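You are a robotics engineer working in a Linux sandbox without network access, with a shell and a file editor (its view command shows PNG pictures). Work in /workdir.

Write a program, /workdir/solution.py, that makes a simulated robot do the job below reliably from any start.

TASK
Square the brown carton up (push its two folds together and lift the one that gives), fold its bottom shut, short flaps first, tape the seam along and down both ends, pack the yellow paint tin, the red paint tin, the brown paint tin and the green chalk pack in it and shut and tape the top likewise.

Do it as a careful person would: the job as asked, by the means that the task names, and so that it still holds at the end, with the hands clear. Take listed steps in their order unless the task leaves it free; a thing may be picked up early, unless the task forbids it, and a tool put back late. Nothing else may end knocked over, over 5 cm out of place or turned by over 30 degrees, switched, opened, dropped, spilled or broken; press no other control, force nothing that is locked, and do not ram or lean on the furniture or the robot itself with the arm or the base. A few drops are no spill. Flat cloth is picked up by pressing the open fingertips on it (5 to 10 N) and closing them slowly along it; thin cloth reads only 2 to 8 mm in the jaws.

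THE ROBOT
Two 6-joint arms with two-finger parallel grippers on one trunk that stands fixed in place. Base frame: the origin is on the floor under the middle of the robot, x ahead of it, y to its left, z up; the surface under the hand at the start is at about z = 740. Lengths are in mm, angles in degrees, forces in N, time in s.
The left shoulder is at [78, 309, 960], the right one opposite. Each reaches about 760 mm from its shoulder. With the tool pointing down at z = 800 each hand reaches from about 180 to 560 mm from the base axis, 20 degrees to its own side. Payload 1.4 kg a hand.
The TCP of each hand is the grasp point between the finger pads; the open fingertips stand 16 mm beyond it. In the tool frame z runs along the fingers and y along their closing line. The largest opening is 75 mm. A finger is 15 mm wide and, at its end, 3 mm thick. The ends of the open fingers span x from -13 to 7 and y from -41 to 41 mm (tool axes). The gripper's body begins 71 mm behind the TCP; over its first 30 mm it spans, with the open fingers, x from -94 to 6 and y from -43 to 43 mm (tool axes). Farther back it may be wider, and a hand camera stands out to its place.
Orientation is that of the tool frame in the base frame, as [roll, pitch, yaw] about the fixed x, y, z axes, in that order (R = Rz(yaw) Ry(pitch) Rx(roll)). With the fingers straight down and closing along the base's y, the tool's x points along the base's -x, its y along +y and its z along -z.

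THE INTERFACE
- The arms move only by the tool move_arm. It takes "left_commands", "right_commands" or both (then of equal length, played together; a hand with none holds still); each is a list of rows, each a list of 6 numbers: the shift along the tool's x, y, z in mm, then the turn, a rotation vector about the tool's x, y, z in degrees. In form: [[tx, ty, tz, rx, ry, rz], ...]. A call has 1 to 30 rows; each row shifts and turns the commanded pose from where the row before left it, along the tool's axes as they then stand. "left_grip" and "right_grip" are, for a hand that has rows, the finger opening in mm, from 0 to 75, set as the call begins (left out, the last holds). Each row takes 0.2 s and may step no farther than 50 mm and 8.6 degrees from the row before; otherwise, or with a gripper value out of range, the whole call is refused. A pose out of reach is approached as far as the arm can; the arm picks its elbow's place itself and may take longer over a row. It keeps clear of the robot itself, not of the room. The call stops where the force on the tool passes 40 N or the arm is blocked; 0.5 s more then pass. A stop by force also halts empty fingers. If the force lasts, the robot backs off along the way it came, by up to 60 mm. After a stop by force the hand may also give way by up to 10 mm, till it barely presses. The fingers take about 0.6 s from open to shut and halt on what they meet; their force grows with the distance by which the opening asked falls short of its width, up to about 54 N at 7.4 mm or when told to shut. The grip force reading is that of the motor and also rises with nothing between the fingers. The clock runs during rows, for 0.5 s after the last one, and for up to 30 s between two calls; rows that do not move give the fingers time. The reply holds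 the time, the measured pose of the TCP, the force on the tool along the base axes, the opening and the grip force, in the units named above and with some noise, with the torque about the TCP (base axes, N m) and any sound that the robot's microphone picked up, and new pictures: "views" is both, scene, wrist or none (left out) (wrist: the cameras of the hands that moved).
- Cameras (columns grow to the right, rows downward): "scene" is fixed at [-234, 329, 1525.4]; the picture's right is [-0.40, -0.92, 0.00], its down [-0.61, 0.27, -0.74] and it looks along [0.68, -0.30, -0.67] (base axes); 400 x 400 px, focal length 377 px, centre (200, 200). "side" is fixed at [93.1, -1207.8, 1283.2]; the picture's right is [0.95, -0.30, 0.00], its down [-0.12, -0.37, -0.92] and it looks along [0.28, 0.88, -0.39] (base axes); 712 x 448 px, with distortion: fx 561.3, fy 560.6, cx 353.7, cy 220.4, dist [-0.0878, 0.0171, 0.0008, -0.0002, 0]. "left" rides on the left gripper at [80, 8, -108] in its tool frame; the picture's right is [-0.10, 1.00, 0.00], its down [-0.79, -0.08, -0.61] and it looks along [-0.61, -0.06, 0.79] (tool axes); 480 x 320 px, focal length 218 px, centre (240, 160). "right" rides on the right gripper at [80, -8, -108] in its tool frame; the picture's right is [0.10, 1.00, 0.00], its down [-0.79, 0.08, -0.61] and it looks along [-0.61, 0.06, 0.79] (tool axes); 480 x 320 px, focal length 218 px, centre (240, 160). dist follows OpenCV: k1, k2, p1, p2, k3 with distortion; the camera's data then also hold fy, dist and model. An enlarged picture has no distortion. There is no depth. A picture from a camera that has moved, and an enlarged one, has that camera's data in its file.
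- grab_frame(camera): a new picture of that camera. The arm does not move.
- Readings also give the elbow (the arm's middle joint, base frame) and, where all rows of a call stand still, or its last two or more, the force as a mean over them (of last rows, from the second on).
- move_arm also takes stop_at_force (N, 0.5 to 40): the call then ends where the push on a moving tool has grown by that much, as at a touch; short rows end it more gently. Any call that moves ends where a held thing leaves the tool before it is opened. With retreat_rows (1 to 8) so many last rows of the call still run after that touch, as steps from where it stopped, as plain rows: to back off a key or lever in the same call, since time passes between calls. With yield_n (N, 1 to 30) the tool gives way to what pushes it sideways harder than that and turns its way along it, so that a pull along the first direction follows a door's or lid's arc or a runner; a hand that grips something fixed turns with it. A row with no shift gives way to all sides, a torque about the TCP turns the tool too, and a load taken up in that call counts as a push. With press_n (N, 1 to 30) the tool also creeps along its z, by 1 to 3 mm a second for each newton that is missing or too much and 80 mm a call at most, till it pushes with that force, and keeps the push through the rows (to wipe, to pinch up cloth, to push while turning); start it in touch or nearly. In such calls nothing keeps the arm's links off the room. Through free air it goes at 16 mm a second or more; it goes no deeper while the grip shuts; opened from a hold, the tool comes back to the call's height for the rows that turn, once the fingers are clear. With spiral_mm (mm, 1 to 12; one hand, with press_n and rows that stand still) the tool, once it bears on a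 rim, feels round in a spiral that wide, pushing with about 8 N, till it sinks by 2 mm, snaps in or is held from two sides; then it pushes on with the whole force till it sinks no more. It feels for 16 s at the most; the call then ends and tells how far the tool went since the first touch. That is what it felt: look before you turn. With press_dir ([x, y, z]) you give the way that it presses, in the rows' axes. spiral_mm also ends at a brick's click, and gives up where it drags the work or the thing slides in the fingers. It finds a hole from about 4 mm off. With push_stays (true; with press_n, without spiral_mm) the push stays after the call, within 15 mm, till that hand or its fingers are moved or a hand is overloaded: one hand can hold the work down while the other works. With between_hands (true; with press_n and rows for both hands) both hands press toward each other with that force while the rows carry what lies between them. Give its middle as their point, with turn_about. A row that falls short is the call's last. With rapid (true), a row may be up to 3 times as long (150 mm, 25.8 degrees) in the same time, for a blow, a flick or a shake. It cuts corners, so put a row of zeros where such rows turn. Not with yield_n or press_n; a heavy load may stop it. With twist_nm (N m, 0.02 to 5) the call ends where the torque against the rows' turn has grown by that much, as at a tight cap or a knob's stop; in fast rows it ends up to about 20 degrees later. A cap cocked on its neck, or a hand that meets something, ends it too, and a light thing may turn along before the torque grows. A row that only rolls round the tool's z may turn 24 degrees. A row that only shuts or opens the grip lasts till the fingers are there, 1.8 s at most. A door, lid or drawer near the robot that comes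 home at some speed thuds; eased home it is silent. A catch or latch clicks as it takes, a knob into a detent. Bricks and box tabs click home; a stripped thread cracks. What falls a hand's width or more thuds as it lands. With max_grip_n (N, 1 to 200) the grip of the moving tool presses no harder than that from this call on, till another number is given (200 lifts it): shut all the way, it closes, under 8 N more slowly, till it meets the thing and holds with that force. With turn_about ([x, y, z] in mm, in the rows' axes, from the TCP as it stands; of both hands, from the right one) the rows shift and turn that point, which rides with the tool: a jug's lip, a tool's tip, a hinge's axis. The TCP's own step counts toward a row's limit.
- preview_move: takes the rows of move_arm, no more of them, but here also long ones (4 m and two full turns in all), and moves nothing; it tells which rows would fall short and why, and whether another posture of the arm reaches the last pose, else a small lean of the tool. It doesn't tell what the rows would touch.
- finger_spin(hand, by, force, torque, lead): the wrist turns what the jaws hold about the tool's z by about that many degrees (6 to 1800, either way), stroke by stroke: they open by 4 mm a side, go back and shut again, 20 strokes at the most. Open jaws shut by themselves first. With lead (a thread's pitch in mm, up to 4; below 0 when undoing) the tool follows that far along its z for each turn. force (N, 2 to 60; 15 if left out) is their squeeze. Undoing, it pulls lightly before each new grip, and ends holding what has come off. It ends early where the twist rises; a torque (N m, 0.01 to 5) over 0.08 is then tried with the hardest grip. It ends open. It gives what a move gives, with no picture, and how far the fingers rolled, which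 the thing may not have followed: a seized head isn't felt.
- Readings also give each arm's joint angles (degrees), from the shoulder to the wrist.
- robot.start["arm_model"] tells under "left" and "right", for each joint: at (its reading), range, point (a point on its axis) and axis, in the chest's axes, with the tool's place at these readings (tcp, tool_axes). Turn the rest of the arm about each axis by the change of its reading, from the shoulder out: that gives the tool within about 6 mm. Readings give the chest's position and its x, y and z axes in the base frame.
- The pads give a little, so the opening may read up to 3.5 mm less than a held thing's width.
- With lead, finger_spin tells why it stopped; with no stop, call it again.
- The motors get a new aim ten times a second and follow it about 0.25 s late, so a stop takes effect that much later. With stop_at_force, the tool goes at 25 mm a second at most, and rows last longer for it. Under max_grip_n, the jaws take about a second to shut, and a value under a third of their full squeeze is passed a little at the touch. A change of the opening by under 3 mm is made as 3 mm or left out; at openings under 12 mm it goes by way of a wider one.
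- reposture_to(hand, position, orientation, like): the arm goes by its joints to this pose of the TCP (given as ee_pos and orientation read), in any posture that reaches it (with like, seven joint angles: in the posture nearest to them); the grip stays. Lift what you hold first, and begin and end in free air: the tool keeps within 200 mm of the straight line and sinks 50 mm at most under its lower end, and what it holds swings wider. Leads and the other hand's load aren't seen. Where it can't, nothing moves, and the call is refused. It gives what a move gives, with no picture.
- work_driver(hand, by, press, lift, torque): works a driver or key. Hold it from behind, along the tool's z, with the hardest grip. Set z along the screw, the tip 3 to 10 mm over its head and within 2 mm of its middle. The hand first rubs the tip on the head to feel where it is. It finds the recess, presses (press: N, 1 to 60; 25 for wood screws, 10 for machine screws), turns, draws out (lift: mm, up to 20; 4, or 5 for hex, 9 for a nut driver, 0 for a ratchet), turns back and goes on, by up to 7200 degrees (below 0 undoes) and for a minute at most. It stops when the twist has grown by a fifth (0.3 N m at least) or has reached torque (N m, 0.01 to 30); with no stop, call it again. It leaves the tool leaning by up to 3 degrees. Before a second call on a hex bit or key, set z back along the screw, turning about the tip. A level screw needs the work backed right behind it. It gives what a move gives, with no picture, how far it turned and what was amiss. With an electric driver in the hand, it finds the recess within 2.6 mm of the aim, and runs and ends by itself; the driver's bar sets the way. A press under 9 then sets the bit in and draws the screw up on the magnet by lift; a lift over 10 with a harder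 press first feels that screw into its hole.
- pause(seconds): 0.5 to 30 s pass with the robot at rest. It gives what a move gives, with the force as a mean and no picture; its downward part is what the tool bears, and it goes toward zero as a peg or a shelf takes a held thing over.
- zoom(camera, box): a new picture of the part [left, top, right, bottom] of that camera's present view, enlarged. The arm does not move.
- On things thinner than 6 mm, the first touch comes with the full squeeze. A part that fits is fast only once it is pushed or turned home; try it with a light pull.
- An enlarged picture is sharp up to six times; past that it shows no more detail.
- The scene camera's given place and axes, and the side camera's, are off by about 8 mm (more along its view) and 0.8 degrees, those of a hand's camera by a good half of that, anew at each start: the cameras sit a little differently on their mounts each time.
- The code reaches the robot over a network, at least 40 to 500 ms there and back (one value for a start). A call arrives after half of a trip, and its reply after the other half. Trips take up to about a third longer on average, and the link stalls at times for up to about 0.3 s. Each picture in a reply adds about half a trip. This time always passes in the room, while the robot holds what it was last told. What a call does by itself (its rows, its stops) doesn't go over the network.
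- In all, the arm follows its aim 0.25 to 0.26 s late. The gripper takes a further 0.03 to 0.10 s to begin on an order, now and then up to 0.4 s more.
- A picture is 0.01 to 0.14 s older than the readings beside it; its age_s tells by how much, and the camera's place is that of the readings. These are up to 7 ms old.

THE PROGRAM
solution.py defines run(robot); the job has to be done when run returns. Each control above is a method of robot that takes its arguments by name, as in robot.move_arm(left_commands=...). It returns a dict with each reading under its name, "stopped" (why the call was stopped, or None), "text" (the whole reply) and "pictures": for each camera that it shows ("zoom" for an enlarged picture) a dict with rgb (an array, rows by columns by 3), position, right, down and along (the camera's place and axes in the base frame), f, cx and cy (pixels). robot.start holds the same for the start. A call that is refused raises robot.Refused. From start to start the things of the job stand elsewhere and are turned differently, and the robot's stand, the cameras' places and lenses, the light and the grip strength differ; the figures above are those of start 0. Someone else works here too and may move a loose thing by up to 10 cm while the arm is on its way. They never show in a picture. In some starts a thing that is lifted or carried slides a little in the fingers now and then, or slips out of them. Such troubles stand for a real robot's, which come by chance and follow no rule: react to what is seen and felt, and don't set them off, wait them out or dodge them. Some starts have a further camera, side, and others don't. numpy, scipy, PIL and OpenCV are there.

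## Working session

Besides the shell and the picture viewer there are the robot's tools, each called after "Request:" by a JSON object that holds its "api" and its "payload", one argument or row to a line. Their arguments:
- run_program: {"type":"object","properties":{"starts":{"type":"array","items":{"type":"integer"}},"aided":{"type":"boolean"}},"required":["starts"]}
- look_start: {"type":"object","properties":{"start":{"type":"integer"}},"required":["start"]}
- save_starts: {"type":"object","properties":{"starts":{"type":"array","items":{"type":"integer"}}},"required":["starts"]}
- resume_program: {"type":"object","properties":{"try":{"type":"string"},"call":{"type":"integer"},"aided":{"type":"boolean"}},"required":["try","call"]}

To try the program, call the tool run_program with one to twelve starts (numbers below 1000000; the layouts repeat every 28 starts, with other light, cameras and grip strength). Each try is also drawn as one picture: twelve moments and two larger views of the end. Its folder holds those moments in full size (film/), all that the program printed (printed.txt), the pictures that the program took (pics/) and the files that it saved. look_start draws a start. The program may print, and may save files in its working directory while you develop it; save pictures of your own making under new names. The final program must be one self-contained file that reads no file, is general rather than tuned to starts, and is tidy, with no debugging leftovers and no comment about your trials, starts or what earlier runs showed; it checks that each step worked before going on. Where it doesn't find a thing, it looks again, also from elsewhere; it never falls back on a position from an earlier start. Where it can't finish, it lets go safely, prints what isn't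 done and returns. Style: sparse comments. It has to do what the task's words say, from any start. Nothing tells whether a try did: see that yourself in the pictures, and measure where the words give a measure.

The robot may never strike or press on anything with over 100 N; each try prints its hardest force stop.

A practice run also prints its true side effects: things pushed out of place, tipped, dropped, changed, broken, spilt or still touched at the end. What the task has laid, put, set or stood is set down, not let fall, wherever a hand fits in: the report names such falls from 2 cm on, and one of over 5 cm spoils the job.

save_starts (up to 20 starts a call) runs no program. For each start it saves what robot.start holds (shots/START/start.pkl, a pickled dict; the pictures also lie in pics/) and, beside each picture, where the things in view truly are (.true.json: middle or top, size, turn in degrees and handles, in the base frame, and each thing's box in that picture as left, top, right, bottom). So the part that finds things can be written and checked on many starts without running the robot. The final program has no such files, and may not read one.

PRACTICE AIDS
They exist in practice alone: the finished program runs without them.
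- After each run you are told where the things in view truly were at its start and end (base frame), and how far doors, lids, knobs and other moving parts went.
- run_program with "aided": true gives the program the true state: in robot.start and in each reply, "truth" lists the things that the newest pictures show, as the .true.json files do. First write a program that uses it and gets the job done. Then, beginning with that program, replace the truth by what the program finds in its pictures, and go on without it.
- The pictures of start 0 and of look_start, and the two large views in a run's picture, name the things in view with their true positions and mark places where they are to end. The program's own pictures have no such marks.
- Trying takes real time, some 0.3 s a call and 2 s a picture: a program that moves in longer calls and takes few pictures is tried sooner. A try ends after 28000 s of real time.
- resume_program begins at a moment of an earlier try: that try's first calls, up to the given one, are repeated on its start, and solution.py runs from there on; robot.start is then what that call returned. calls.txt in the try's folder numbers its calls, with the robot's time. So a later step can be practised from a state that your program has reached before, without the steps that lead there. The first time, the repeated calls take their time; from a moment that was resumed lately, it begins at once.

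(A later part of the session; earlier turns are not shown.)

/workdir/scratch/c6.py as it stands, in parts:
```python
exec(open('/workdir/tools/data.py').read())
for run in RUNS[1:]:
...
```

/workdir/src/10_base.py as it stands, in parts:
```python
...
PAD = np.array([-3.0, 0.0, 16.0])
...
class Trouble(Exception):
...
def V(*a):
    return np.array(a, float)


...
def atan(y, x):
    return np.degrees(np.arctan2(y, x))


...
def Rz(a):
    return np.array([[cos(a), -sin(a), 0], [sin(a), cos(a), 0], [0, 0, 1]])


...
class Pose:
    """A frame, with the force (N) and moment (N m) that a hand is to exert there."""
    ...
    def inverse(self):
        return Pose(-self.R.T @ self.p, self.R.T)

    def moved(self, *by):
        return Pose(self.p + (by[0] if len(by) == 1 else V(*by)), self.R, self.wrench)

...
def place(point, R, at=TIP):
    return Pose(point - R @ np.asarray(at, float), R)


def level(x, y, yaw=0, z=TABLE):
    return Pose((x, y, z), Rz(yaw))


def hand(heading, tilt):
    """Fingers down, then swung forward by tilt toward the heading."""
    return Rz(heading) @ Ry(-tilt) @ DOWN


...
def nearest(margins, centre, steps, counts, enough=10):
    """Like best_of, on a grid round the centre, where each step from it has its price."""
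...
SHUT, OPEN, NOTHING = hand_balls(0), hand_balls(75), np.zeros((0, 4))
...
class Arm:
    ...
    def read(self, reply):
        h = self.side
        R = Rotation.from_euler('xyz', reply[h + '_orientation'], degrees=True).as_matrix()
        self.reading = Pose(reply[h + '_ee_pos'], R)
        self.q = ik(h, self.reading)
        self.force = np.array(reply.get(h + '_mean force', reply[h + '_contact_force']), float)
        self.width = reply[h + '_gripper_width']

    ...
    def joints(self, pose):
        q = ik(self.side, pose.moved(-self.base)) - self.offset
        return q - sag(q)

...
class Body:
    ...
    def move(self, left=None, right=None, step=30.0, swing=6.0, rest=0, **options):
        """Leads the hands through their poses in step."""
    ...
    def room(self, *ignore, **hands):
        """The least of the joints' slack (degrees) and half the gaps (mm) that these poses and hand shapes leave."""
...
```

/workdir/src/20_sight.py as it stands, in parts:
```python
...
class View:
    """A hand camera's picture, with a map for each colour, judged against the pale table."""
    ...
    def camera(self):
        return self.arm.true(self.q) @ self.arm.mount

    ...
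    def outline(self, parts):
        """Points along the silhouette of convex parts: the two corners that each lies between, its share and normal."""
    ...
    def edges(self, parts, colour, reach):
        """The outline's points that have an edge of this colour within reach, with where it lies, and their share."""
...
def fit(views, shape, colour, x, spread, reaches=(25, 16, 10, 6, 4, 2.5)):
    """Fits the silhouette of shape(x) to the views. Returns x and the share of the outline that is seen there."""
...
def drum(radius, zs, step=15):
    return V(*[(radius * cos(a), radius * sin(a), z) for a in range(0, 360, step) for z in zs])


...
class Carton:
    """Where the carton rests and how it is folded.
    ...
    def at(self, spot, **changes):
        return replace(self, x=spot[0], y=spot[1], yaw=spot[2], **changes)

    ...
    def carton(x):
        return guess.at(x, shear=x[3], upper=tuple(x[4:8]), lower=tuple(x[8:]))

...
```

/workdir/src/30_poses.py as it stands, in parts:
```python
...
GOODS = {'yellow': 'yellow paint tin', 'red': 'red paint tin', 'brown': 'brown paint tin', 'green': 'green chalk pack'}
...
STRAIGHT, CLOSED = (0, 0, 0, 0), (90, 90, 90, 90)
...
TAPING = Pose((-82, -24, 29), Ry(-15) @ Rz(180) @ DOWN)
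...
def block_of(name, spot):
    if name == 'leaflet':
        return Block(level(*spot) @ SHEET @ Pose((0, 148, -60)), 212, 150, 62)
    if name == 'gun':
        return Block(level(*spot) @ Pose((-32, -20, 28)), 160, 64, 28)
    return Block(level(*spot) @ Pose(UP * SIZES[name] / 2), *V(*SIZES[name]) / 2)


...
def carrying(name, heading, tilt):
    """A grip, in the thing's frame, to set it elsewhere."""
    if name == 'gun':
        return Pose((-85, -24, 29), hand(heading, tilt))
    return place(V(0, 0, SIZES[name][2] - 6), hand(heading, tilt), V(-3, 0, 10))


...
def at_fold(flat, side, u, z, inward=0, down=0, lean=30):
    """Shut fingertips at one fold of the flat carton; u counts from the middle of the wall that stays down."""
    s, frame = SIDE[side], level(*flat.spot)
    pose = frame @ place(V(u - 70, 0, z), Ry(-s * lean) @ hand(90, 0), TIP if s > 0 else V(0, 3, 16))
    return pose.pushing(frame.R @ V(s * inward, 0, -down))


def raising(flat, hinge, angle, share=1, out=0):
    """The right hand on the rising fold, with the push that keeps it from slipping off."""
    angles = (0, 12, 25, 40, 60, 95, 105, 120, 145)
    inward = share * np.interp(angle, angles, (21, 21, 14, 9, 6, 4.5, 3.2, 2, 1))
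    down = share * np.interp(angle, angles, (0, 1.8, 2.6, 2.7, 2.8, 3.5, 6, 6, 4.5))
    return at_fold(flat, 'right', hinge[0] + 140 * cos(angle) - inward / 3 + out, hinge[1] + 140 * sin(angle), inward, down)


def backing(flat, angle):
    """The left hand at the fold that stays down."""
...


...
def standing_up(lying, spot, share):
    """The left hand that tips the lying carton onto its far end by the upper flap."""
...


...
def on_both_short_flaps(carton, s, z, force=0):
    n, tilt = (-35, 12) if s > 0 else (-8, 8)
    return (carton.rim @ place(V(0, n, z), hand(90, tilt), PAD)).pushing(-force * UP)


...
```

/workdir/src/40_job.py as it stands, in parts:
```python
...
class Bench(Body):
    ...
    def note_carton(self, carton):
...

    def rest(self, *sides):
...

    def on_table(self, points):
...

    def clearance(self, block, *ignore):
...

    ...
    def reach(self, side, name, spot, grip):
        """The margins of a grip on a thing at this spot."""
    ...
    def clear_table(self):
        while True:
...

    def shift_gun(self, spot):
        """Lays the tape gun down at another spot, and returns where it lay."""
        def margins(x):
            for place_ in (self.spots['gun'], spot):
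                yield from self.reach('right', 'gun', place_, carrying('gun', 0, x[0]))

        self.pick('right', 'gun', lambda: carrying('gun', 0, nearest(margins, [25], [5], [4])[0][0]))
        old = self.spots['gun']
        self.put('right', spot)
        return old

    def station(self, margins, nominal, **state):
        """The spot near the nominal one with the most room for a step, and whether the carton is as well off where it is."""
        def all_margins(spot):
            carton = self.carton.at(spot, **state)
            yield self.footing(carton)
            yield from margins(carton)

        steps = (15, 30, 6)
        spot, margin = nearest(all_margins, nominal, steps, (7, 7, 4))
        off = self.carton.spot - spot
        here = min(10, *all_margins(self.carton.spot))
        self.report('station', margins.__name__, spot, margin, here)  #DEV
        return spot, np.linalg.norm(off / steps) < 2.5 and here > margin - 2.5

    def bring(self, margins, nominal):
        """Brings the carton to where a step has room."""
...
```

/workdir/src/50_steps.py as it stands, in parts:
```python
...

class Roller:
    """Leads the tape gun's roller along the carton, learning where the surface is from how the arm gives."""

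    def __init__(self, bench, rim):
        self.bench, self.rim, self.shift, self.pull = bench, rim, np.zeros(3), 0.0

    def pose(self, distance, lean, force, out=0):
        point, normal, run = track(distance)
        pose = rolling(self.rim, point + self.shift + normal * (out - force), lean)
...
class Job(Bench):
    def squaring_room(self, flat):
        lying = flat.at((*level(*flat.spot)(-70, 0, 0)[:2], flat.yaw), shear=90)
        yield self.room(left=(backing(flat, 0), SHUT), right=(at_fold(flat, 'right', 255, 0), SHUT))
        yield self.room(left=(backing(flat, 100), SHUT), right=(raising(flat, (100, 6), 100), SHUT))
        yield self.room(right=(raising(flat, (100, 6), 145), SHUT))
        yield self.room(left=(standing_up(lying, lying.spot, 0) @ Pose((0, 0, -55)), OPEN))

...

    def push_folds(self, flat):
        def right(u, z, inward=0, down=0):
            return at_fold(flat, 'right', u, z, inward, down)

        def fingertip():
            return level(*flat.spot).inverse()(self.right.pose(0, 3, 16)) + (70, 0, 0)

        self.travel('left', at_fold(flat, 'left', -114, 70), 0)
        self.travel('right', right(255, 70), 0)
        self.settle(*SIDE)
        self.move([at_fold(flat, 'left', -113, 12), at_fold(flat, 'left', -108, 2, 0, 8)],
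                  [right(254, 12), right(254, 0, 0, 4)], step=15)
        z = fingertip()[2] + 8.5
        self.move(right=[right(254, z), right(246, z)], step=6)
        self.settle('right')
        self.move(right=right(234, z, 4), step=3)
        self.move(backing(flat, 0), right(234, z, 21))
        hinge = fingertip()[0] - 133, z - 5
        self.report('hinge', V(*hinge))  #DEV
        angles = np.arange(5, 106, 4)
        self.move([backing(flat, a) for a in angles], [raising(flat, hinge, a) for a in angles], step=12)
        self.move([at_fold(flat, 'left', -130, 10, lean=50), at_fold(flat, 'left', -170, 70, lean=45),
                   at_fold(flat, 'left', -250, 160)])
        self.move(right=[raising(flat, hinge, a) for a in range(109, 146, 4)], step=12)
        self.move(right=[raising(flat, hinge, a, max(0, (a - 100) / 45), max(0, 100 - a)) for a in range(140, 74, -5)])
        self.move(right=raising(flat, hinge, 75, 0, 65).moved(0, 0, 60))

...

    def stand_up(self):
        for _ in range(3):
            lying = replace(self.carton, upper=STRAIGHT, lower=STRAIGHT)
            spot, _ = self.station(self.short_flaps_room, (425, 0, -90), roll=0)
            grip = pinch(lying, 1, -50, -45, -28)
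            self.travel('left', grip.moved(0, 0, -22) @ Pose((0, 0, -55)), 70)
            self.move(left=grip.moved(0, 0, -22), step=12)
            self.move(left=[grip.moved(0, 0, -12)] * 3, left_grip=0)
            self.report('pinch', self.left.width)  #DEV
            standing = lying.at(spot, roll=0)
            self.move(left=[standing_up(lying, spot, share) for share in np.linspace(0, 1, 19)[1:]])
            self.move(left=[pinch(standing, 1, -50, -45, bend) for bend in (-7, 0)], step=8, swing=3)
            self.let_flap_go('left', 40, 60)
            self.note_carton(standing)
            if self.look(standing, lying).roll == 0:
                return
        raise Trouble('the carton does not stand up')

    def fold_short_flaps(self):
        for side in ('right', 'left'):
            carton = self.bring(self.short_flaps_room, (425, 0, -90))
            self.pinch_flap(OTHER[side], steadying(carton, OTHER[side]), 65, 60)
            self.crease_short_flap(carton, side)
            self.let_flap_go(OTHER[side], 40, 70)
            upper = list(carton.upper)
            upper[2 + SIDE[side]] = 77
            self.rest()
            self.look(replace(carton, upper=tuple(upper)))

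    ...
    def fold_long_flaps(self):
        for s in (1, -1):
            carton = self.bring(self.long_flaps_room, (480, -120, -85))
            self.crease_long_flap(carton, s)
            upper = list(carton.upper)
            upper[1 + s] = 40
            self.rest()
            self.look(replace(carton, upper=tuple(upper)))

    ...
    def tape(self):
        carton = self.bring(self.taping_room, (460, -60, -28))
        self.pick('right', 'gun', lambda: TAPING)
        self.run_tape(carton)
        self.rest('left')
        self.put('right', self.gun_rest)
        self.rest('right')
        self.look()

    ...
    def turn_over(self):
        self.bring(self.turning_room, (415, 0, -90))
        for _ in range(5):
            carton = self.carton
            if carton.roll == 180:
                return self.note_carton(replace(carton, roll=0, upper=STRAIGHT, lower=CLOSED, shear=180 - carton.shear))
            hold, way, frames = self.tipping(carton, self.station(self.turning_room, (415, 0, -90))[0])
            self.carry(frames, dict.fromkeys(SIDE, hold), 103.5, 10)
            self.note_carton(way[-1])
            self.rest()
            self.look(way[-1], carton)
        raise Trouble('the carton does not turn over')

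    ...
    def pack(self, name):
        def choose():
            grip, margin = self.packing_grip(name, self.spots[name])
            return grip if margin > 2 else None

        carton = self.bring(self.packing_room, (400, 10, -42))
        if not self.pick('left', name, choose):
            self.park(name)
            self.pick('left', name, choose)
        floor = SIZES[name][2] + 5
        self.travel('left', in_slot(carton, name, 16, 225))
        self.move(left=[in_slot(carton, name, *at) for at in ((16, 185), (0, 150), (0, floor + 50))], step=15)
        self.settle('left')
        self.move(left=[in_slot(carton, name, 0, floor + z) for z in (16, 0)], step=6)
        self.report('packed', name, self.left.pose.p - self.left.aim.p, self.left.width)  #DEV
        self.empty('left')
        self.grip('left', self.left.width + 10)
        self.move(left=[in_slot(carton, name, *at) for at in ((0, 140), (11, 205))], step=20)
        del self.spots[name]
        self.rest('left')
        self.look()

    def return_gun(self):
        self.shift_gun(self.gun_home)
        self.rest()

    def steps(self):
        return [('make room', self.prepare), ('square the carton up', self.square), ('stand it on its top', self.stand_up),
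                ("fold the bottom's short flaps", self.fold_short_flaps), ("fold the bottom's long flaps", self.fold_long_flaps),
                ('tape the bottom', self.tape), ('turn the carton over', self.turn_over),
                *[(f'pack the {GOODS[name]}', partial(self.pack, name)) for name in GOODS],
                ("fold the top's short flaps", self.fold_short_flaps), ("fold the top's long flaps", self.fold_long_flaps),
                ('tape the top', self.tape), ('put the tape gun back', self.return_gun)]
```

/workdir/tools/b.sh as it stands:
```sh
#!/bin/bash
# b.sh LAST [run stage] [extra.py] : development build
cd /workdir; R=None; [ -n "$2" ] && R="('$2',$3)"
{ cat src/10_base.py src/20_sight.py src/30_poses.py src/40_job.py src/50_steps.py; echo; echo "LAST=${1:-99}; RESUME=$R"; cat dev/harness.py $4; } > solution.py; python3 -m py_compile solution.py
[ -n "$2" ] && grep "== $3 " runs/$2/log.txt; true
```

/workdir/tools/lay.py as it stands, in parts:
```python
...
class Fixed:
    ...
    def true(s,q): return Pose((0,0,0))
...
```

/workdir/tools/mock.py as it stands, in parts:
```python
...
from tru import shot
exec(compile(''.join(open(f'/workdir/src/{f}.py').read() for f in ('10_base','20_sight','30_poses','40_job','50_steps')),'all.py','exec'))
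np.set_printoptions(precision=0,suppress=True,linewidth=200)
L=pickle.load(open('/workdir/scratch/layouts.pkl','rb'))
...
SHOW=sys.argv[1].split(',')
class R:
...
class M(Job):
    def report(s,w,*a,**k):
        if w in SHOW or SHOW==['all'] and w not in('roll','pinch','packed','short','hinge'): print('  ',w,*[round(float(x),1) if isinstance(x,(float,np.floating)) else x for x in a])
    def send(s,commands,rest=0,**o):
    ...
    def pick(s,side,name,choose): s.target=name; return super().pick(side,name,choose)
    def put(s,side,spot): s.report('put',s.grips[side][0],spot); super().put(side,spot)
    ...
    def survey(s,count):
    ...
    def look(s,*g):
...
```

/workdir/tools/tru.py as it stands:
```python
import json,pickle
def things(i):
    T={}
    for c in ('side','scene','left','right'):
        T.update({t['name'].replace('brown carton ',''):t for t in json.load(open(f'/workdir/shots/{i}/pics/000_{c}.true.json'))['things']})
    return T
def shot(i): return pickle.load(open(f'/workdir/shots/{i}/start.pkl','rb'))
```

```bash
cd /workdir; python3 - <<'E'
p='/workdir/src/50_steps.py'; s=open(p).read()
a=s.index("    def squaring_room"); b=s.index("    def push_folds")
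s=s[:a]+'''    def make_room(self):
        self.rest()
        self.survey(5)
        self.park_gun()
        self.clear_table()
        self.bring(self.squaring_room, SQUARING_SPOT)
        self.survey(9)
        self.gun_rest = self.spots['gun']

    def park_gun(self):
        """Lays the tape gun out of the way, turned so that it can be taken for taping."""
        def spot(x):
            return V(*place(V(*x[:2], 0), Rz(x[2]), TAPING.p).p[:2], x[2])

        def margins(x):
            yield (self.on_table([spot(x)])[0] - 30) / 3
            yield self.clearance(block_of('gun', spot(x)), 'gun') / 2
            for grip in (TAPING, carrying('gun', 0, 25)):
                yield from self.reach('right', 'gun', spot(x), grip)

        self.gun_home = self.shift_gun(spot(nearest(margins, (380, -560, 62), (20, 30, 6), (5, 3, 3))[0]))

    def return_gun(self):
        posture, grip = self.gun_home
        home = self.right.true(posture) @ grip.inverse()
        self.shift_gun(V(*home.p[:2], atan(home.R[1, 0], home.R[0, 0])))

    def squaring_room(self, flat):
        yield self.room(left=(backing(flat, 0), SHUT), right=(at_fold(flat, 'right', 255, 0), SHUT))
        yield self.room(left=(backing(flat, 100), SHUT), right=(raising(flat, (100, 6), 100), SHUT))
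        yield self.room(right=(raising(flat, (100, 6), 145), SHUT))
        yield self.room(left=(standing_up(opened(flat), flat.spot, 0) @ Pose((0, 0, -55)), OPEN)) + 6

    def square(self):
        for _ in range(3):
            flat = self.bring(self.squaring_room, SQUARING_SPOT)
            self.push_folds(flat)
            self.note_carton(opened(flat))
            self.rest()
            if abs(self.look(opened(flat), flat).shear - 90) < 25:
                return
        raise Trouble('the carton does not stay open')

'''+s[b:]
s=s.replace('''    def return_gun(self):
        self.shift_gun(self.gun_home)
        self.rest()

''','')
s=s.replace("('make room', self.prepare)","('make room', self.make_room)")
s=s.replace("self.move(right=raising(flat, hinge, 75, 0, 65).moved(0, 0, 60))","self.move(right=raising(flat, hinge, 75, 0, 65).moved(0, 0, 20))")
s=s.replace('''    def stand_up(self):
        for _ in range(3):
            lying = replace(self.carton, upper=STRAIGHT, lower=STRAIGHT)
            spot, _ = self.station(self.short_flaps_room, (425, 0, -90), roll=0)
''','''    def standing_room(self, carton):
        for share in (1, 0.7):
            yield self.room(left=(standing_up(self.carton, carton.spot, share), SHUT))

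    def stand_up(self):
        for _ in range(3):
            lying = replace(self.carton, upper=STRAIGHT, lower=STRAIGHT)
            spot, _ = self.station(self.standing_room, SHORT_FLAPS_SPOT, roll=0)
''')
s=s.replace("self.bring(self.short_flaps_room, (425, 0, -90))","self.bring(self.short_flaps_room, SHORT_FLAPS_SPOT)")
s=s.replace("(480, -120, -85)","LONG_FLAPS_SPOT").replace("(460, -60, -28)","TAPING_SPOT").replace("(415, 0, -90)","TURNING_SPOT").replace("(400, 10, -42)","PACKING_SPOT")
s=s.replace('''class Roller:''','''# Where the carton best stands for each step (x, y, yaw), as far as the table and the things on it allow.
SQUARING_SPOT, SHORT_FLAPS_SPOT, LONG_FLAPS_SPOT = (440, -120, -90), (405, 0, -84), (480, -120, -85)
TAPING_SPOT, TURNING_SPOT, PACKING_SPOT = (460, -60, -28), (415, 0, -90), (400, 10, -42)


def opened(flat):
    return flat.at((*level(*flat.spot)(-85, 0, 0)[:2], flat.yaw), shear=85)


class Roller:''')
open(p,'w').write(s)
p='/workdir/src/40_job.py'; s=open(p).read()
a=s.index("    def shift_gun"); b=s.index("    def station")
s=s[:a]+'''    def shift_gun(self, spot):
        """Lays the tape gun down at another spot. Returns the posture and the grip in which it was taken."""
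        def margins(x):
            for end in (self.spots['gun'], spot):
                yield from self.reach('right', 'gun', end, carrying('gun', 0, x[0]))

        self.pick('right', 'gun', lambda: carrying('gun', 0, nearest(margins, [25], [5], [4])[0][0]))
        grip = self.grips['right'][1]
        posture = self.right.joints(level(*self.spots['gun']) @ grip)
        self.put('right', spot)
        self.rest('right')
        return posture, grip

'''+s[b:]
open(p,'w').write(s)
E
python3 tools/mock.py all 99 6 2>&1 | tail -70
```

```text
start 6
   put gun [ 406. -479.   56.]
   put yellow [420. 380.  14.]
   put red [280. 380. -13.]
   station squaring_room [455 -90 -84] 10.0 -5.6
   slide [array([ 420., -130.,  -90.]), array([ 432., -117.,  -88.]), array([ 443., -103.,  -86.]), array([455., -90., -84.])] [23.  5.  0.  0.] 10.0
   station squaring_room [455 -90 -84] 10.0 10
   station squaring_room [455 -90 -84] 10.0 10
   station standing_room [405   0 -84] 10.0 -29.1
   station short_flaps_room [405   0 -84] 10.0 10
   station short_flaps_room [405   0 -84] 10.0 10
   station long_flaps_room [ 375 -210  -85] 9.6 -43.6
   drag [405.   0. -84.] [ 375. -210.  -85.] (0, 103.5) [(65, 210), (55, 150)] [17. 13.]
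   station long_flaps_room [ 375 -210  -85] 9.6 9.6
   station long_flaps_room [ 375 -210  -85] 9.6 9.6
   station taping_room [460 -60 -28] 10.0 -364.7
   drag [ 375. -210.  -85.] [420. -30. -48.] (0, 103.5) [(55, 225), (45, 120)] [11.  8.]
   station taping_room [460 -60 -28] 10.0 -25.7
   drag [420. -30. -48.] [460. -60. -28.] (-90, 73.5) [(45, 120), (55, 210)] [17. 18.]
   station taping_room [460 -60 -28] 10.0 10
   put gun [ 406. -479.   56.]
   station turning_room [400   0 -90] 10.0 -534.2
   drag [460. -60. -28.] [420. -30. -56.] (-90, 73.5) [(35, 120), (45, 210)] [ 9. 14.]
   station turning_room [400   0 -90] 10.0 -276.3
   drag [420. -30. -56.] [400.   0. -90.] (0, 103.5) [(65, 210), (55, 120)] [17. 13.]
   station turning_room [400   0 -90] 10.0 10
   station turning_room [400   0 -90] 10.0 10
   station turning_room [400   0 -90] 10.0 10
   station packing_room [400  10 -42] 10.0 -24.2
   drag [400.   0. -90.] [360. -80. -56.] (0, 103.5) [(55, 210), (55, 135)] [11. 11.]
   station packing_room [400  10 -42] 10.0 -37.4
   drag [360. -80. -56.] [400.  10. -42.] (-90, 73.5) [(45, 135), (45, 225)] [18.  9.]
   station packing_room [400  10 -42] 10.0 10
   station packing_room [400  10 -42] 10.0 10
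   station packing_room [400  10 -42] 10.0 10
   station packing_room [400  10 -42] 10.0 10
   station short_flaps_room [405   0 -84] 10.0 -60.9
   drag [400.  10. -42.] [365. -80. -56.] (-90, 73.5) [(45, 120), (45, 225)] [18. 10.]
   station short_flaps_room [405   0 -84] 10.0 -11.4
   drag [365. -80. -56.] [405.   0. -84.] (0, 103.5) [(55, 210), (55, 135)] [11.  9.]
   station short_flaps_room [405   0 -84] 10.0 10
   station short_flaps_room [405   0 -84] 10.0 10
   station long_flaps_room [ 480 -150  -91] 9.5 -20.2
   drag [405.   0. -84.] [ 480. -150.  -91.] (0, 103.5) [(65, 195), (65, 165)] [18. 13.]
   station long_flaps_room [ 480 -150  -91] 9.5 9.5
   station long_flaps_room [ 480 -150  -91] 9.5 9.5
   station taping_room [505   0 -28] 10.0 -505.8
   drag [ 480. -150.  -91.] [465. -30. -56.] (0, 103.5) [(65, 195), (45, 135)] [17.  7.]
   station taping_room [505   0 -28] 10.0 -131.5
   drag [465. -30. -56.] [505.   0. -28.] (-90, 73.5) [(35, 120), (55, 195)] [10. 19.]
   station taping_room [505   0 -28] 10.0 10.0
   put gun [ 406. -479.   56.]
   put gun [ 490. -430.    5.]
  calls 591 cpu 20
```

```bash
cd /workdir; cat > scratch/t1.py <<'E'
import sys; sys.argv=['','none','0']
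exec(open('/workdir/tools/mock.py').read())
j=M(R()); j.l=L[6]; j.edge=230; j.survey(1)
for n in (*GOODS,'gun'): del j.blocks[n]
for low in (STRAIGHT,CLOSED):
  for f,sp in ((j.long_flaps_room,LONG_FLAPS_SPOT),(j.taping_room,TAPING_SPOT)): print(f.__name__,V(*f(Carton(*sp,0,90,lower=low))))
del j.blocks['leaflet']
for f,yaws,ys in ((j.long_flaps_room,(-95,-85,-75),range(-240,-29,30)),(j.taping_room,(-40,-28,-16),range(-150,91,30))):
  print(f.__name__,yaws,list(ys))
  for x in range(340,521,30):
    print(x,' | '.join(' '.join('%3.0f/%-3.0f'%tuple(max(-99,min(f(Carton(x,y,yaw,0,90,lower=low)))) for low in (STRAIGHT,CLOSED)) for y in ys) for yaw in yaws))
E
python3 scratch/t1.py
```

```text
long_flaps_room [  3.  23.  14. -43.  13.  17.]
taping_room [32. 29. 39. 25. 25. 25. 25. 51.]
long_flaps_room [19. 23.  4.  9. 12. 17.]
taping_room [29. 34. 39. 26. 24.  2. 26. 51.]
long_flaps_room (-95, -85, -75) [-240, -210, -180, -150, -120, -90, -60, -30]
340  11/2     9/-2    6/-6    3/-10  -0/-14  -3/-17  -4/-20  -6/-22 |   9/-2    5/-7    1/-12  -2/-17  -6/-22  -9/-26 -13/-31 -15/-34 |   2/-7    1/-10  -1/-15  -6/-21 -10/-27 -14/-33 -19/-39 -24/-45
370  10/6    10/2     9/-2    7/-5    4/-8    2/-11   1/-13  -2/-15 |  10/1     8/-3    5/-7    1/-12  -2/-16  -5/-20  -7/-23  -9/-26 |  10/-1    6/-6    2/-11  -2/-16  -6/-21 -10/-26 -13/-31 -17/-36
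400   8/11    8/7     7/3     5/0     3/-3    1/-5   -3/-7  -10/-8  |   9/5     8/1     7/-3    5/-7    3/-10   0/-14  -2/-16  -9/-19 |   9/2     8/-2    5/-7    2/-11  -2/-16  -5/-20  -8/-24 -11/-28
430   6/12    5/11    4/8     2/5    -1/3    -5/1   -20/-1  -45/-1  |   6/10    5/6     4/2     2/-2   -0/-5   -4/-8  -18/-10 -44/-12 |   6/6     5/2     4/-3    2/-7   -0/-11  -4/-14 -17/-18 -44/-20
460   1/12    0/12   -2/12   -5/10  -12/7   -36/4   -56/1   -78/-25 |   2/12    0/10   -2/7    -5/3   -12/1   -36/-2  -55/-4  -77/-20 |   2/10    0/6    -1/2    -4/-2  -12/-5  -36/-9  -55/-11 -77/-19
490  -7/9   -13/12  -29/11  -41/9   -55/4   -72/-10 -91/-37 -99/-99 |  -7/12  -13/12  -29/12  -41/9   -55/4   -71/-9  -91/-37 -99/-59 |  -7/12  -13/10  -29/6   -40/3   -55/-0  -71/-9  -91/-36 -99/-58
520 -52/-34 -58/-11 -67/-5  -79/-25 -93/-39 -99/-56 -99/-75 -99/-99 | -51/6   -58/2   -67/-5  -79/-24 -93/-39 -99/-55 -99/-75 -99/-97 | -52/6   -58/2   -67/-5  -78/-24 -93/-38 -99/-55 -99/-75 -99/-97
taping_room (-40, -28, -16) [-150, -120, -90, -60, -30, 0, 30, 60, 90]
340  10/-16  10/-16  10/-16  10/-16  10/-16  10/-15  10/-15   9/-15   3/-14 |   0/-19   0/-19   0/-19   0/-19   0/-19   0/-19   1/-19   1/-19   1/-19 |  -6/-25  -6/-25  -6/-24  -6/-24  -6/-24  -6/-24  -6/-24  -6/-23  -6/-23
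370  19/-7   19/-7   20/-7   20/-7   20/-7   17/-6    9/-6    1/-6   -5/-5  |  12/-14  13/-14  13/-14  13/-14  13/-14  13/-14  14/-14  14/-14  14/-14 |   5/-11   7/-17   9/-17   9/-17   9/-16   9/-16   9/-16   9/-16   9/-15
400   8/-7   16/-7   22/-7   26/-7   17/-6   10/-6    2/-6   -6/-6  -13/-5  |  12/-8   17/-7   22/-7   22/-7   22/-7   22/-7   22/-7   23/-6   16/-6  |   3/-11   5/-7    8/-8   13/-8   17/-8   17/-8   17/-8   17/-8   18/-7 
430 -35/-7  -10/-7    2/-7    8/-7   12/-6    6/-6   -1/-6   -9/-6  -16/-5  |  11/-8   16/-7   22/-7   27/-7   27/-7   27/-7   27/-6   19/-6   11/-6  |   2/-13   4/-8    8/-7   12/-7   18/-7   18/-7   15/-7   11/-7    4/-6 
460 -78/-56 -62/-40 -48/-26 -38/-7  -30/0   -24/3   -16/-3  -16/-10 -24/-16 |   8/2    16/2    21/2    25/2    28/2    28/2    23/2    14/2     6/2   | -40/-13 -24/-8   -6/-2   -2/5    -1/5    -3/5    -9/5   -26/5   -38/5  
490 -99/-99 -99/-86 -95/-72 -84/-61 -76/-53 -71/-48 -68/-45 -68/-45 -70/-47 | -35/-6  -12/6     0/7     7/7    10/7    12/8    10/8     5/8    -3/9   | -80/-40 -65/-25 -55/-8  -49/-4  -48/-3  -51/-5  -57/-12 -66/-29 -78/-41
520 -99/-99 -99/-99 -99/-99 -99/-99 -99/-99 -99/-97 -99/-94 -99/-94 -99/-96 | -79/-58 -63/-42 -51/-29 -41/-11 -34/-3  -30/-0  -28/1   -37/0   -49/-3  | -99/-85 -99/-70 -99/-61 -95/-57 -93/-56 -95/-59 -99/-65 -99/-74 -99/-86
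```

```bash
cd /workdir; python3 - <<'E'
p='/workdir/src/30_poses.py'; s=open(p).read()
s=s.replace("place(V(0, n, z), hand(90, tilt), PAD))","place(V(0, n, z), hand(90, np.interp(z, (25, 90), (tilt, 25))), PAD))")
open(p,'w').write(s)
p='/workdir/tools/mock.py'; s=open(p).read()
s=s.replace("        if w in SHOW or","        if SHOW==['low'] and (w=='station' and a[2]<4 and a[3]>a[2]-2.5 or w=='drag' and a[-1].min()<3 or w=='slide' and a[-1]<4 or w=='rake'): print('  ',s.now,w,*[round(float(x),1) if isinstance(x,(float,np.floating)) else x for x in a])\n        if w in SHOW or")
open(p,'w').write(s)
E
(python3 tools/mock.py low 99 $(seq 0 13) > scratch/m1.txt 2>&1 &) ; timeout 560 python3 tools/mock.py low 99 $(seq 14 27) > scratch/m2.txt 2>&1; sleep 10; cat scratch/m1.txt scratch/m2.txt | uniq | cut -c1-150 | paste -sd' ' | sed 's/start /\n/g; s/  */ /g' | cut -c1-900
```

```text
0 13 station taping_room [475 120 -22] 3.1 3.1 calls 615 cpu 25 
1 calls 615 cpu 18 
2 calls 615 cpu 16 
3 5 drag [ 480. -120. -85.] [515. -30. -48.] (0, 103.5) [(65, 210), (35, 120)] [17. -1.] 5 station taping_room [505 0 -28] -0.2 -0.2 LIMIT 5 left [-1. 13. 62. 36. 67. 42. 19.] TROUBLE 5 out of reach calls 255 cpu 12 
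4 calls 615 cpu 18 
5 calls 603 cpu 17 
6 calls 591 cpu 16 
7 calls 615 cpu 23 
8 calls 615 cpu 18 
9 calls 615 cpu 20 
10 calls 615 cpu 21 
11 calls 615 cpu 16 
12 calls 603 cpu 14 
13 calls 615 cpu 16 
14 0 rake green calls 629 cpu 21 
15 calls 615 cpu 24 
16 11 drag [475. 130. -24.] [460. -30. -56.] (-90, 73.5) [(35, 120), (55, 195)] [ 1. 18.] calls 633 cpu 27 
17 calls 615 cpu 19 
18 calls 615 cpu 20 
19 calls 615 cpu 27 
20 calls 615 cpu 16 
21 6 station turning_room [415 0 -90] 3.3 3.3 10 rake green calls 642 cpu 30 
22 0 rake green calls 617 cpu 14 
23 calls 615 cpu 14 
24 calls 627 cpu 14 
25 calls 591 cpu 15 
26 calls 603 cpu 15 
27 calls 603 cpu 12
```

```bash
cd /workdir; tools/b.sh 3
```

```text
(no output)
```

Request:
{"api": "run_program", "payload": {
  "starts": [6],
  "aided": true
}}

```text
start 6: the program ran to its end; ended at 267 s after 178 calls; force stops 0; side effects: none; picture: runs/089_start6/film.png
truly, at the start (base frame, mm): brown carton middle [420.0, -60.0, 742.0], turned -90.0 degrees; yellow paint tin middle [457.0, 199.0, 759.0], turned 2.0 degrees; brown carton inside top [375.0, -60.0, 813.0], turned -90.0 degrees; red paint tin middle [604.0, 130.0, 759.0], turned -175.0 degrees; brown paint tin middle [474.0, 302.0, 759.0], turned -159.0 degrees; green chalk pack middle [342.0, 296.0, 753.0], turned -70.0 degrees; brown carton left bottom flap middle [338.0, -30.0, 748.0], turned to 0.0 degrees (shut 90.0, open 0.0); brown carton front bottom flap middle [334.0, -60.0, 742.0], turned to 0.0 degrees (shut 90.0, open 0.0); brown carton left wall middle [420.0, -30.0, 748.0], turned to 2.0 degrees (shut 90.0, open 0.0); brown carton back bottom flap middle [334.0, -200.0, 751.0], turned to 0.0 degrees (shut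 90.0, open 0.0); brown carton right bottom flap middle [338.0, -230.0, 744.0], turned to -0.0 degrees (shut 90.0, open 0.0); brown carton back wall middle [420.0, -200.0, 751.0], turned to 178.0 degrees (shut 90.0, open 0.0); brown carton left top flap middle [502.0, -30.0, 748.0], turned to 0.0 degrees (shut 90.0, open 0.0); brown carton front top flap middle [506.0, -60.0, 742.0], turned to 0.0 degrees (shut 90.0, open 0.0); brown carton right wall middle [420.0, -230.0, 744.0], turned to 2.0 degrees (shut 90.0, open 0.0); brown carton back top flap middle [506.0, -200.0, 751.0], turned to 0.0 degrees (shut 90.0, open 0.0)
truly, at the end (base frame, mm): brown carton middle [420.0, -60.0, 742.0], turned -90.0 degrees; yellow paint tin middle [487.0, 441.0, 759.0], turned 12.0 degrees; brown carton inside top [375.0, -60.0, 813.0], turned -90.0 degrees; red paint tin middle [676.0, 116.0, 759.0], turned -155.0 degrees; brown paint tin middle [474.0, 302.0, 759.0], turned -159.0 degrees; green chalk pack middle [342.0, 296.0, 753.0], turned -70.0 degrees; brown carton left top flap middle [502.0, -30.0, 748.0], turned to 0.0 degrees (shut 90.0, open 0.0); brown carton front top flap middle [506.0, -60.0, 742.0], turned to 0.0 degrees (shut 90.0, open 0.0); brown carton left wall middle [420.0, -30.0, 748.0], turned to 2.0 degrees (shut 90.0, open 0.0); red tape gun middle [399.0, -515.0, 769.0], turned 56.0 degrees; brown carton left bottom flap middle [338.0, -30.0, 748.0], turned to 0.0 degrees (shut 90.0, open 0.0); brown carton right bottom flap middle [338.0, -230.0, 744.0], turned to -0.0 degrees (shut 90.0, open 0.0); brown carton front bottom flap middle [334.0, -60.0, 742.0], turned to 0.0 degrees (shut 90.0, open 0.0); brown carton back bottom flap middle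 [334.0, -200.0, 751.0], turned to 0.0 degrees (shut 90.0, open 0.0); brown carton right wall middle [420.0, -230.0, 744.0], turned to 2.0 degrees (shut 90.0, open 0.0); brown carton back wall middle [420.0, -200.0, 751.0], turned to 178.0 degrees (shut 90.0, open 0.0)
truly, parts that move: brown carton left bottom flap turns from 90 (shut) to 0 (open) degrees: 0 at the start, 0 to 0 on the way, 0 at the end; brown carton front bottom flap turns from 90 (shut) to 0 (open) degrees: 0 at the start, 0 to 0 on the way, 0 at the end; brown carton left wall turns from 90 (shut) to 0 (open) degrees: 2 at the start, 2 to 2 on the way, 2 at the end; brown carton back bottom flap turns from 90 (shut) to 0 (open) degrees: 0 at the start, 0 to 0 on the way, 0 at the end; brown carton right bottom flap turns from 90 (shut) to 0 (open) degrees: -0 at the start, -0 to -0 on the way, -0 at the end; brown carton back wall turns from 90 (shut) to 0 (open) degrees: 178 at the start, 178 to 178 on the way, 178 at the end; brown carton left top flap turns from 90 (shut) to 0 (open) degrees: 0 at the start, 0 to 0 on the way, 0 at the end; brown carton front top flap turns from 90 (shut) to 0 (open) degrees: 0 at the start, 0 to 0 on the way, 0 at the end
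FAILED 0 make room 178 Trouble('the red paint tin can not be picked up')
```

```bash
cd /workdir; cut -c1-260 runs/089_start6/log.txt
```

```text
0 == 0 make room t0 real 0 cpu 0
39 calibrate [ 414.8 -129.1  -90. ] 0.99 true [ 420. -130.] -90.00 [ 0.2 -0.   0.4 -1.7  0.4 -2.1] [-0.5 -0.5  0.4  1.3 -0.9  1.6]
39 survey leaflet[ 790. -148.  -90.] gun[ 483.5 -438.9   11.3] yellow[452.  200.9  -0. ] red[599.2 130.9  -0. ] brown[469.7 303.1  -0. ] green[338.4 296.6 -69.9] gun [0.5 1.5] yellow [0.5 0.9] red [ 0.6 -0.2] brown [1.3 0.1] green [ 2.  -0.3] table [ 225. -800
41 close gun [ 483.5 -438.9   11.3] [ 479.4 -443.    10.5] 1.00 0.95 true [ 483.  -440.4  769. ] 10.00 0
43 close gun [ 479.4 -443.    10.5] [ 480.6 -440.9   10.6] 1.00 0.96 true [ 483.  -440.4  769. ] 10.00 0
64 close yellow [452.  200.9  -0. ] [454.2 198.7  -0. ] 0.98 0.45 true [451.5 200.  759. ] 2.00 0
66 close yellow [454.2 198.7  -0. ] [448.7 200.7  -0. ] 0.82 0.53 true [451.5 200.  759. ] 2.00 0
75 STOP stopped in row 6 (left hand): the held thing left the tool; the commanded pose is now the measured one
75 missed yellow 0.00
81 close yellow [443.8 194.1   0. ] [441.7 194.2  -0. ] 0.98 0.50 true [443.5 194.  759. ] -4.00 0
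83 close yellow [441.7 194.2  -0. ] [440.6 194.3  -0. ] 0.77 0.52 true [443.5 194.  759. ] -4.00 0
105 close red [599.2 130.9  -0. ] [599.7 130.2  -0. ] 1.00 0.66 true [598.6 131.1 759. ] -175.00 0
107 close red [599.7 130.2  -0. ] [589.9 131.   -0. ] 1.00 0.44 true [598.6 131.1 759. ] -175.00 0
115 missed red 0.00
121 close red [630.7 119.9   0. ] [619.  123.8  -0. ] 0.88 0.38 true [631.6 121.1 759. ] -159.00 0
123 close red [619.  123.8  -0. ] [620.  128.7  -0. ] 0.96 0.53 true [631.6 121.1 759. ] -159.00 0
131 missed red 0.00
137 close red [641.1 120.   -0. ] [644.  121.7  -0. ] 0.88 0.59 true [643.6 121.1 759. ] -171.00 0
139 close red [644.  121.7  -0. ] [629.7 124.2  -0. ] 1.00 0.44 true [643.6 121.1 759. ] -171.00 0
147 missed red 0.00
153 close red [655.8 114.2  -0. ] [659.2 116.1  -0. ] 0.94 0.67 true [658.6 116.1 759. ] -161.00 0
155 close red [659.2 116.1  -0. ] [642.  126.6   0. ] 0.99 0.47 true [658.6 116.1 759. ] -161.00 0
160 close red [656.1 114.9   0. ] [658.  116.1  -0. ] 0.98 0.68 true [658.6 116.1 759. ] -161.00 0
162 close red [658.  116.1  -0. ] [643.  125.7  -0. ] 0.94 0.53 true [658.6 116.1 759. ] -161.00 0
167 missed red 0.00
173 close red [668.4 116.2   0. ] [652.6 127.   -0. ] 0.92 0.39 true [670.6 117.1 759. ] -155.00 0
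175 close red [652.6 127.   -0. ] None 0.97 0.35 true [670.6 117.1 759. ] -155.00 0
178 FAILED Traceback (most recent call last):
  File "solution.py", line 1759, in run
    try: job.do(name, step) if hasattr(job, 'do') else step()
                                                       ~~~~^^
  File "solution.py", line 1387, in make_room
    self.clear_table()
    ~~~~~~~~~~~~~~~~^^
  File "solution.py", line 1212, in clear_table
    self.park(max(waiting, key=lambda name: self.best_grip(name)[1] - self.spots[name][0] / 200))
    ~~~~~~~~~^^^^^^^^^^^^^^^^^^^^^^^^^^^^^^^^^^^^^^^^^^^^^^^^^^^^^^^^^^^^^^^^^^^^^^^^^^^^^^^^^^^^
  File "solution.py", line 1191, in park
    if self.pick('left', name, choose):
       ~~~~~~~~~^^^^^^^^^^^^^^^^^^^^^^
  File "solution.py", line 1104, in pick
    raise Trouble(f'the {GOODS.get(name, "tape gun")} can not be picked up')
<run_path>.Trouble: the red paint tin can not be picked up
```

```bash
cd /workdir; cat > tools/data.py <<'E'
import pickle,glob,sys,time
exec(compile(''.join(open(f'/workdir/src/{f}.py').read() for f in ('10_base','20_sight','30_poses','40_job','50_steps')),'all.py','exec'))
np.set_printoptions(precision=1,suppress=True,linewidth=200)
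class Un(pickle.Unpickler):
    def find_class(s,mod,name): return globals()[name] if name in ('Pose','Block','Arm','Carton','View') else super().find_class(mod,name)
def load(path):
    what,a,k,vs,arms,gauge,T=Un(open(path,'rb')).load(); views=[]
    for side,q,png,f,c in vs:
        arms[side].q=q; v=View(dict(rgb=cv2.imdecode(png,1),f=f,cx=c[0],cy=c[1]),arms[side]); views.append(v)
    return a,k,views,gauge,T
def files(run,what='*'): return sorted(glob.glob(f'/workdir/runs/{run}*/v_*_{what}.pkl'))
def paint(v,parts,colour,reach=3,scale=1):
    im=cv2.resize(np.uint8(v.rgb*(0.6+0.4*v.shown[...,None])),None,fx=scale,fy=scale)
    if parts is not None:
        for p in v.outline(parts)[3]: cv2.circle(im,np.int32(p*scale).tolist(),1,(0,0,255),-1)
        for p in v.edges(parts,colour,reach)[3]: cv2.circle(im,np.int32(p*scale).tolist(),1,(255,0,255),-1)
    return im
def mont(ims,cols=3,out='/workdir/scratch/a.png'):
    ims=list(ims); ims+=[ims[0]*0]*(-len(ims)%cols)
    cv2.imwrite(out,np.vstack([np.hstack(ims[i:i+cols]) for i in range(0,len(ims),cols)])[...,::-1])
E
cat > scratch/t2.py <<'E'
exec(open('/workdir/tools/data.py').read())
ims=[]
for f in files('089','close')[2:8]:
    a,k,views,gauge,T=load(f); v=views[0]
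    im=paint(v,[level(*a[2])(drum(25,(0,38)))],a[0],3,2)[60:420,280:680]; ims.append(im)
    ims.append(np.uint8(255*cv2.resize(v.maps[a[0]],None,fx=2,fy=2)[60:420,280:680,None].repeat(3,2)))
mont(ims[0:4]+ims[8:12],4)
E
python3 scratch/t2.py
```

```text
(no output)
```

View /workdir/scratch/a.png

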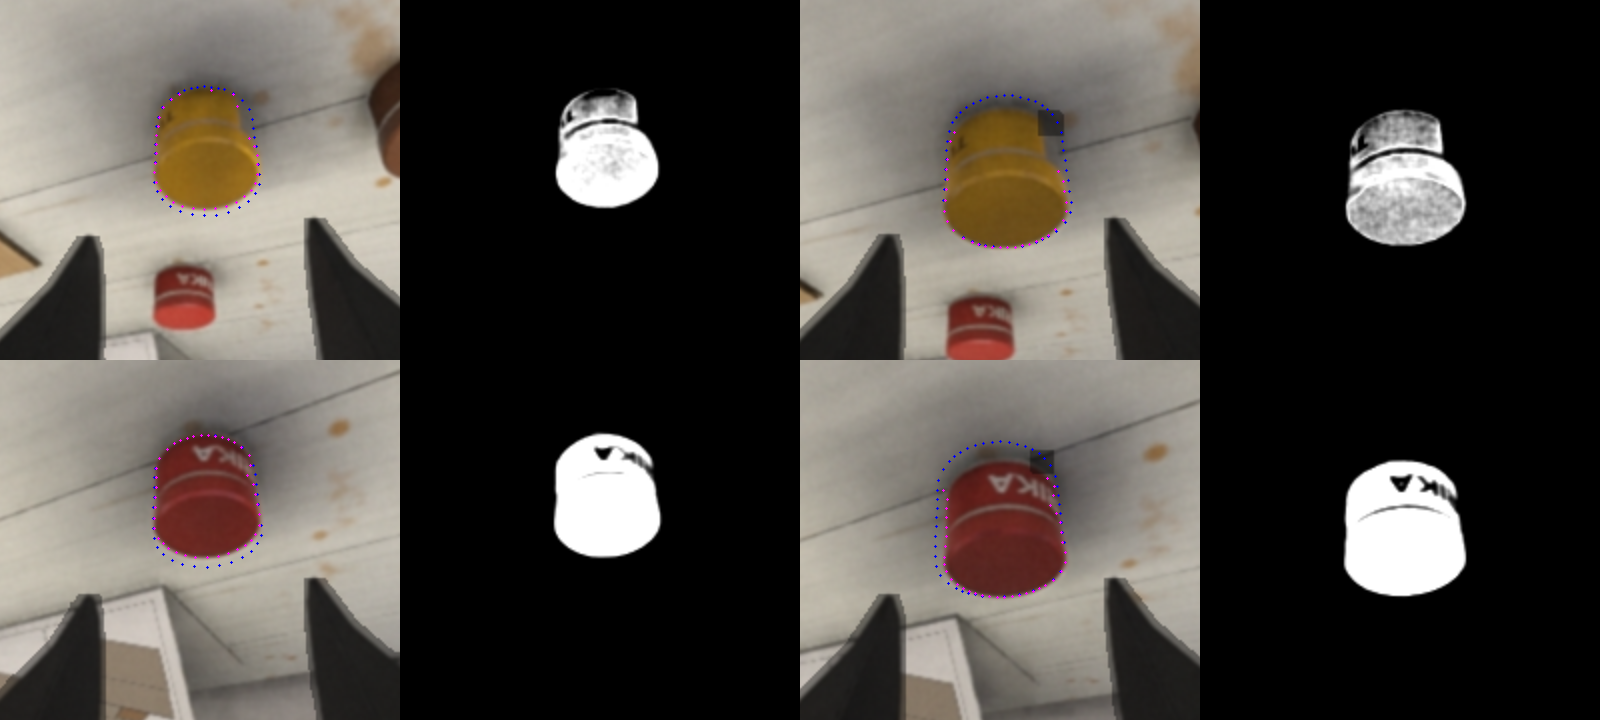

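```bash
cd /workdir; cat > scratch/t2.py <<'E'
exec(open('/workdir/tools/data.py').read())
D=[]
for f in files('089','close')[2:]:
    a,k,views,gauge,T=load(f); t=T[GOODS[a[0]]]; D.append((a[0],views,gauge(t['centre']),a[1]))
for name,views,c,old in D[::2]+D[1::2]:
    x,seen=fit(views,lambda x:[level(*x[:2])(np.vstack([drum(x[2],[x[3]]),drum(x[4],[38])]))],name,[*c[:2],24,3,24],[1,1,2,3,2],(8,5,4,3,2.5))
    y,s2=fit(views,lambda x:[level(*x[:2])(drum(24,[3.5,38]))],name,old[:2],[8,8],(14,9,6,4,3))
    print(name,x[:2]-c[:2],x[2:],round(seen,2),'|',y-c[:2],round(s2,2))
E
python3 scratch/t2.py
```

```text
yellow [-0.5 -0.4] [23.9  3.3 23.7] 0.72 | [-0.9 -0.4] 0.7
yellow [-0.4 -0.8] [23.7  3.9 23.9] 0.69 | [-0.3 -1.1] 0.7
red [-0.6 -0.2] [24.4  1.6 23.3] 0.78 | [-2.7  0.5] 0.95
red [-0.4  0.2] [24.5 -0.4 23.5] 0.64 | [-5.7  2.2] 0.71
red [-0.3  0.5] [24.4  0.2 23.6] 0.61 | [-4.7  2.3] 0.69
red [-0.3  0.1] [24.3  0.2 23.5] 0.69 | [-5.3  2. ] 0.71
red [-0.4  0. ] [24.5 -0.4 23.5] 0.7 | [-6.3  2.1] 0.71
red [-0.3  0.2] [24.4 -1.  23.5] 0.68 | [-7.9  3.1] 0.72
yellow [-0.7 -0.5] [24.1  3.9 23.6] 0.77 | [-1.3 -0.5] 0.76
yellow [-0.7 -0.6] [23.8  3.6 23.5] 0.71 | [-1.6 -0.8] 0.69
red [-0.8 -0.8] [24.5  1.8 23.1] 0.66 | [-3.1 -0.3] 0.63
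red [-0.2  0.3] [24.4  0.6 23.8] 0.71 | [-5.3  2.3] 0.61
red [-0.1  0.5] [24.4  0.5 23.4] 0.57 | [-4.4  2.4] 0.54
red [-0.1  0.1] [24.2  1.3 24.5] 0.5 | [-4.4  1.9] 0.5
red [-0.1  0.1] [24.2  1.3 24. ] 0.5 | [-5.5  2.1] 0.54
red [-0.1  0.3] [24.2 -1.  23.8] 0.68 | [-10.    3.7] 0.63
```

```bash
cd /workdir; cat >> scratch/t2.py <<'E'
print()
ims=[]
for name,views,c,old in D[::2]+D[1::2]:
    sh=lambda x:[level(*x[:2])(drum(24,[3.5+x[2],38+x[2]]))]
    y,s2=fit(views,sh,name,[*old[:2],0],[8,8,4],(14,9,6,4,3,3))
    v=views[0]; print(name,y[:2]-c[:2],round(y[2],1),round(s2,2),v.camera().p,v.q,c)
    ims.append(paint(v,[level(*c[:2])(drum(24,[3.5,38]))],name,3,3)[130:600,480:880])
mont(ims[-4:],4)
E
python3 scratch/t2.py | tail -16
```

```text
yellow [ 0.2 -0.8] -1.1 0.7 [306.  244.1 918. ] [ 14.1  21.9 110.6  28.2  89.3   1.8] [451.5 200.  759. ]
yellow [ 0.8 -1.5] -1.1 0.7 [298.5 240.8 915.1] [ 15.3  21.1 112.6  27.1  89.5   1.9] [443.5 194.  759. ]
red [ 0.1 -0.6] -3.8 0.97 [447.6 186.6 903.6] [17.1 51.5 62.7 41.1 89.   1.4] [598.6 131.1 759. ]
red [-1.1  0.5] -4.6 0.98 [458.9 186.6 874.5] [16.7 48.3 73.5 24.  89.4  1.6] [631.6 121.1 759. ]
red [-0.1  0.6] -4.4 0.94 [468.9 184.8 873.8] [16.5 50.5 69.5 25.4 89.6  1.8] [643.6 121.1 759. ]
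red [-0.2  0.1] -4.0 0.98 [475.  182.6 854.3] [16.5 50.  74.5 16.2 89.7  1.7] [658.6 116.1 759. ]
red [-0.6  0. ] -4.6 0.98 [476.1 183.8 856.6] [16.4 49.7 74.5 16.3 89.7  1.6] [658.6 116.1 759. ]
red [-0. -0.] -5.4 0.98 [481.4 184.4 840.4] [16.1 48.7 80.2  6.5 89.7  1.7] [670.6 117.1 759. ]
yellow [ 0.3 -1.1] -1.4 0.77 [320.8 239.5 885.3] [ 14.2  28.8 108.9  23.3  89.6   2. ] [451.5 200.  759. ]
yellow [-0.3 -1.3] -0.9 0.69 [307.2 237.9 883.7] [ 15.4  26.8 112.7  21.6  89.5   1.9] [443.5 194.  759. ]
red [ 0.5 -1.9] -4.4 0.98 [460.3 181.6 873.1] [17.3 57.4 58.8 39.1 89.4  1.5] [598.6 131.1 759. ]
red [-2.2  1.2] -3.6 0.97 [466.  183.7 846.3] [16.7 52.7 72.  21.2 89.5  1.9] [631.6 121.1 759. ]
red [0.1 0.7] -4.9 1.0 [490.8 180.6 845.3] [16.2 58.5 60.9 25.8 89.3  1.7] [643.6 121.1 759. ]
red [-0.5  0.4] -5.5 1.03 [500.  177.5 830.1] [16.2 57.8 65.4 16.8 89.3  1.7] [658.6 116.1 759. ]
red [-0.5  0.2] -5.3 1.0 [500.1 176.7 832.2] [16.4 57.6 65.3 17.  89.5  1.6] [658.6 116.1 759. ]
red [-2.3  1.1] -4.1 1.0 [487.8 187.7 814.9] [15.4 52.7 78.9  3.9 88.9  1.6] [670.6 117.1 759. ]
```

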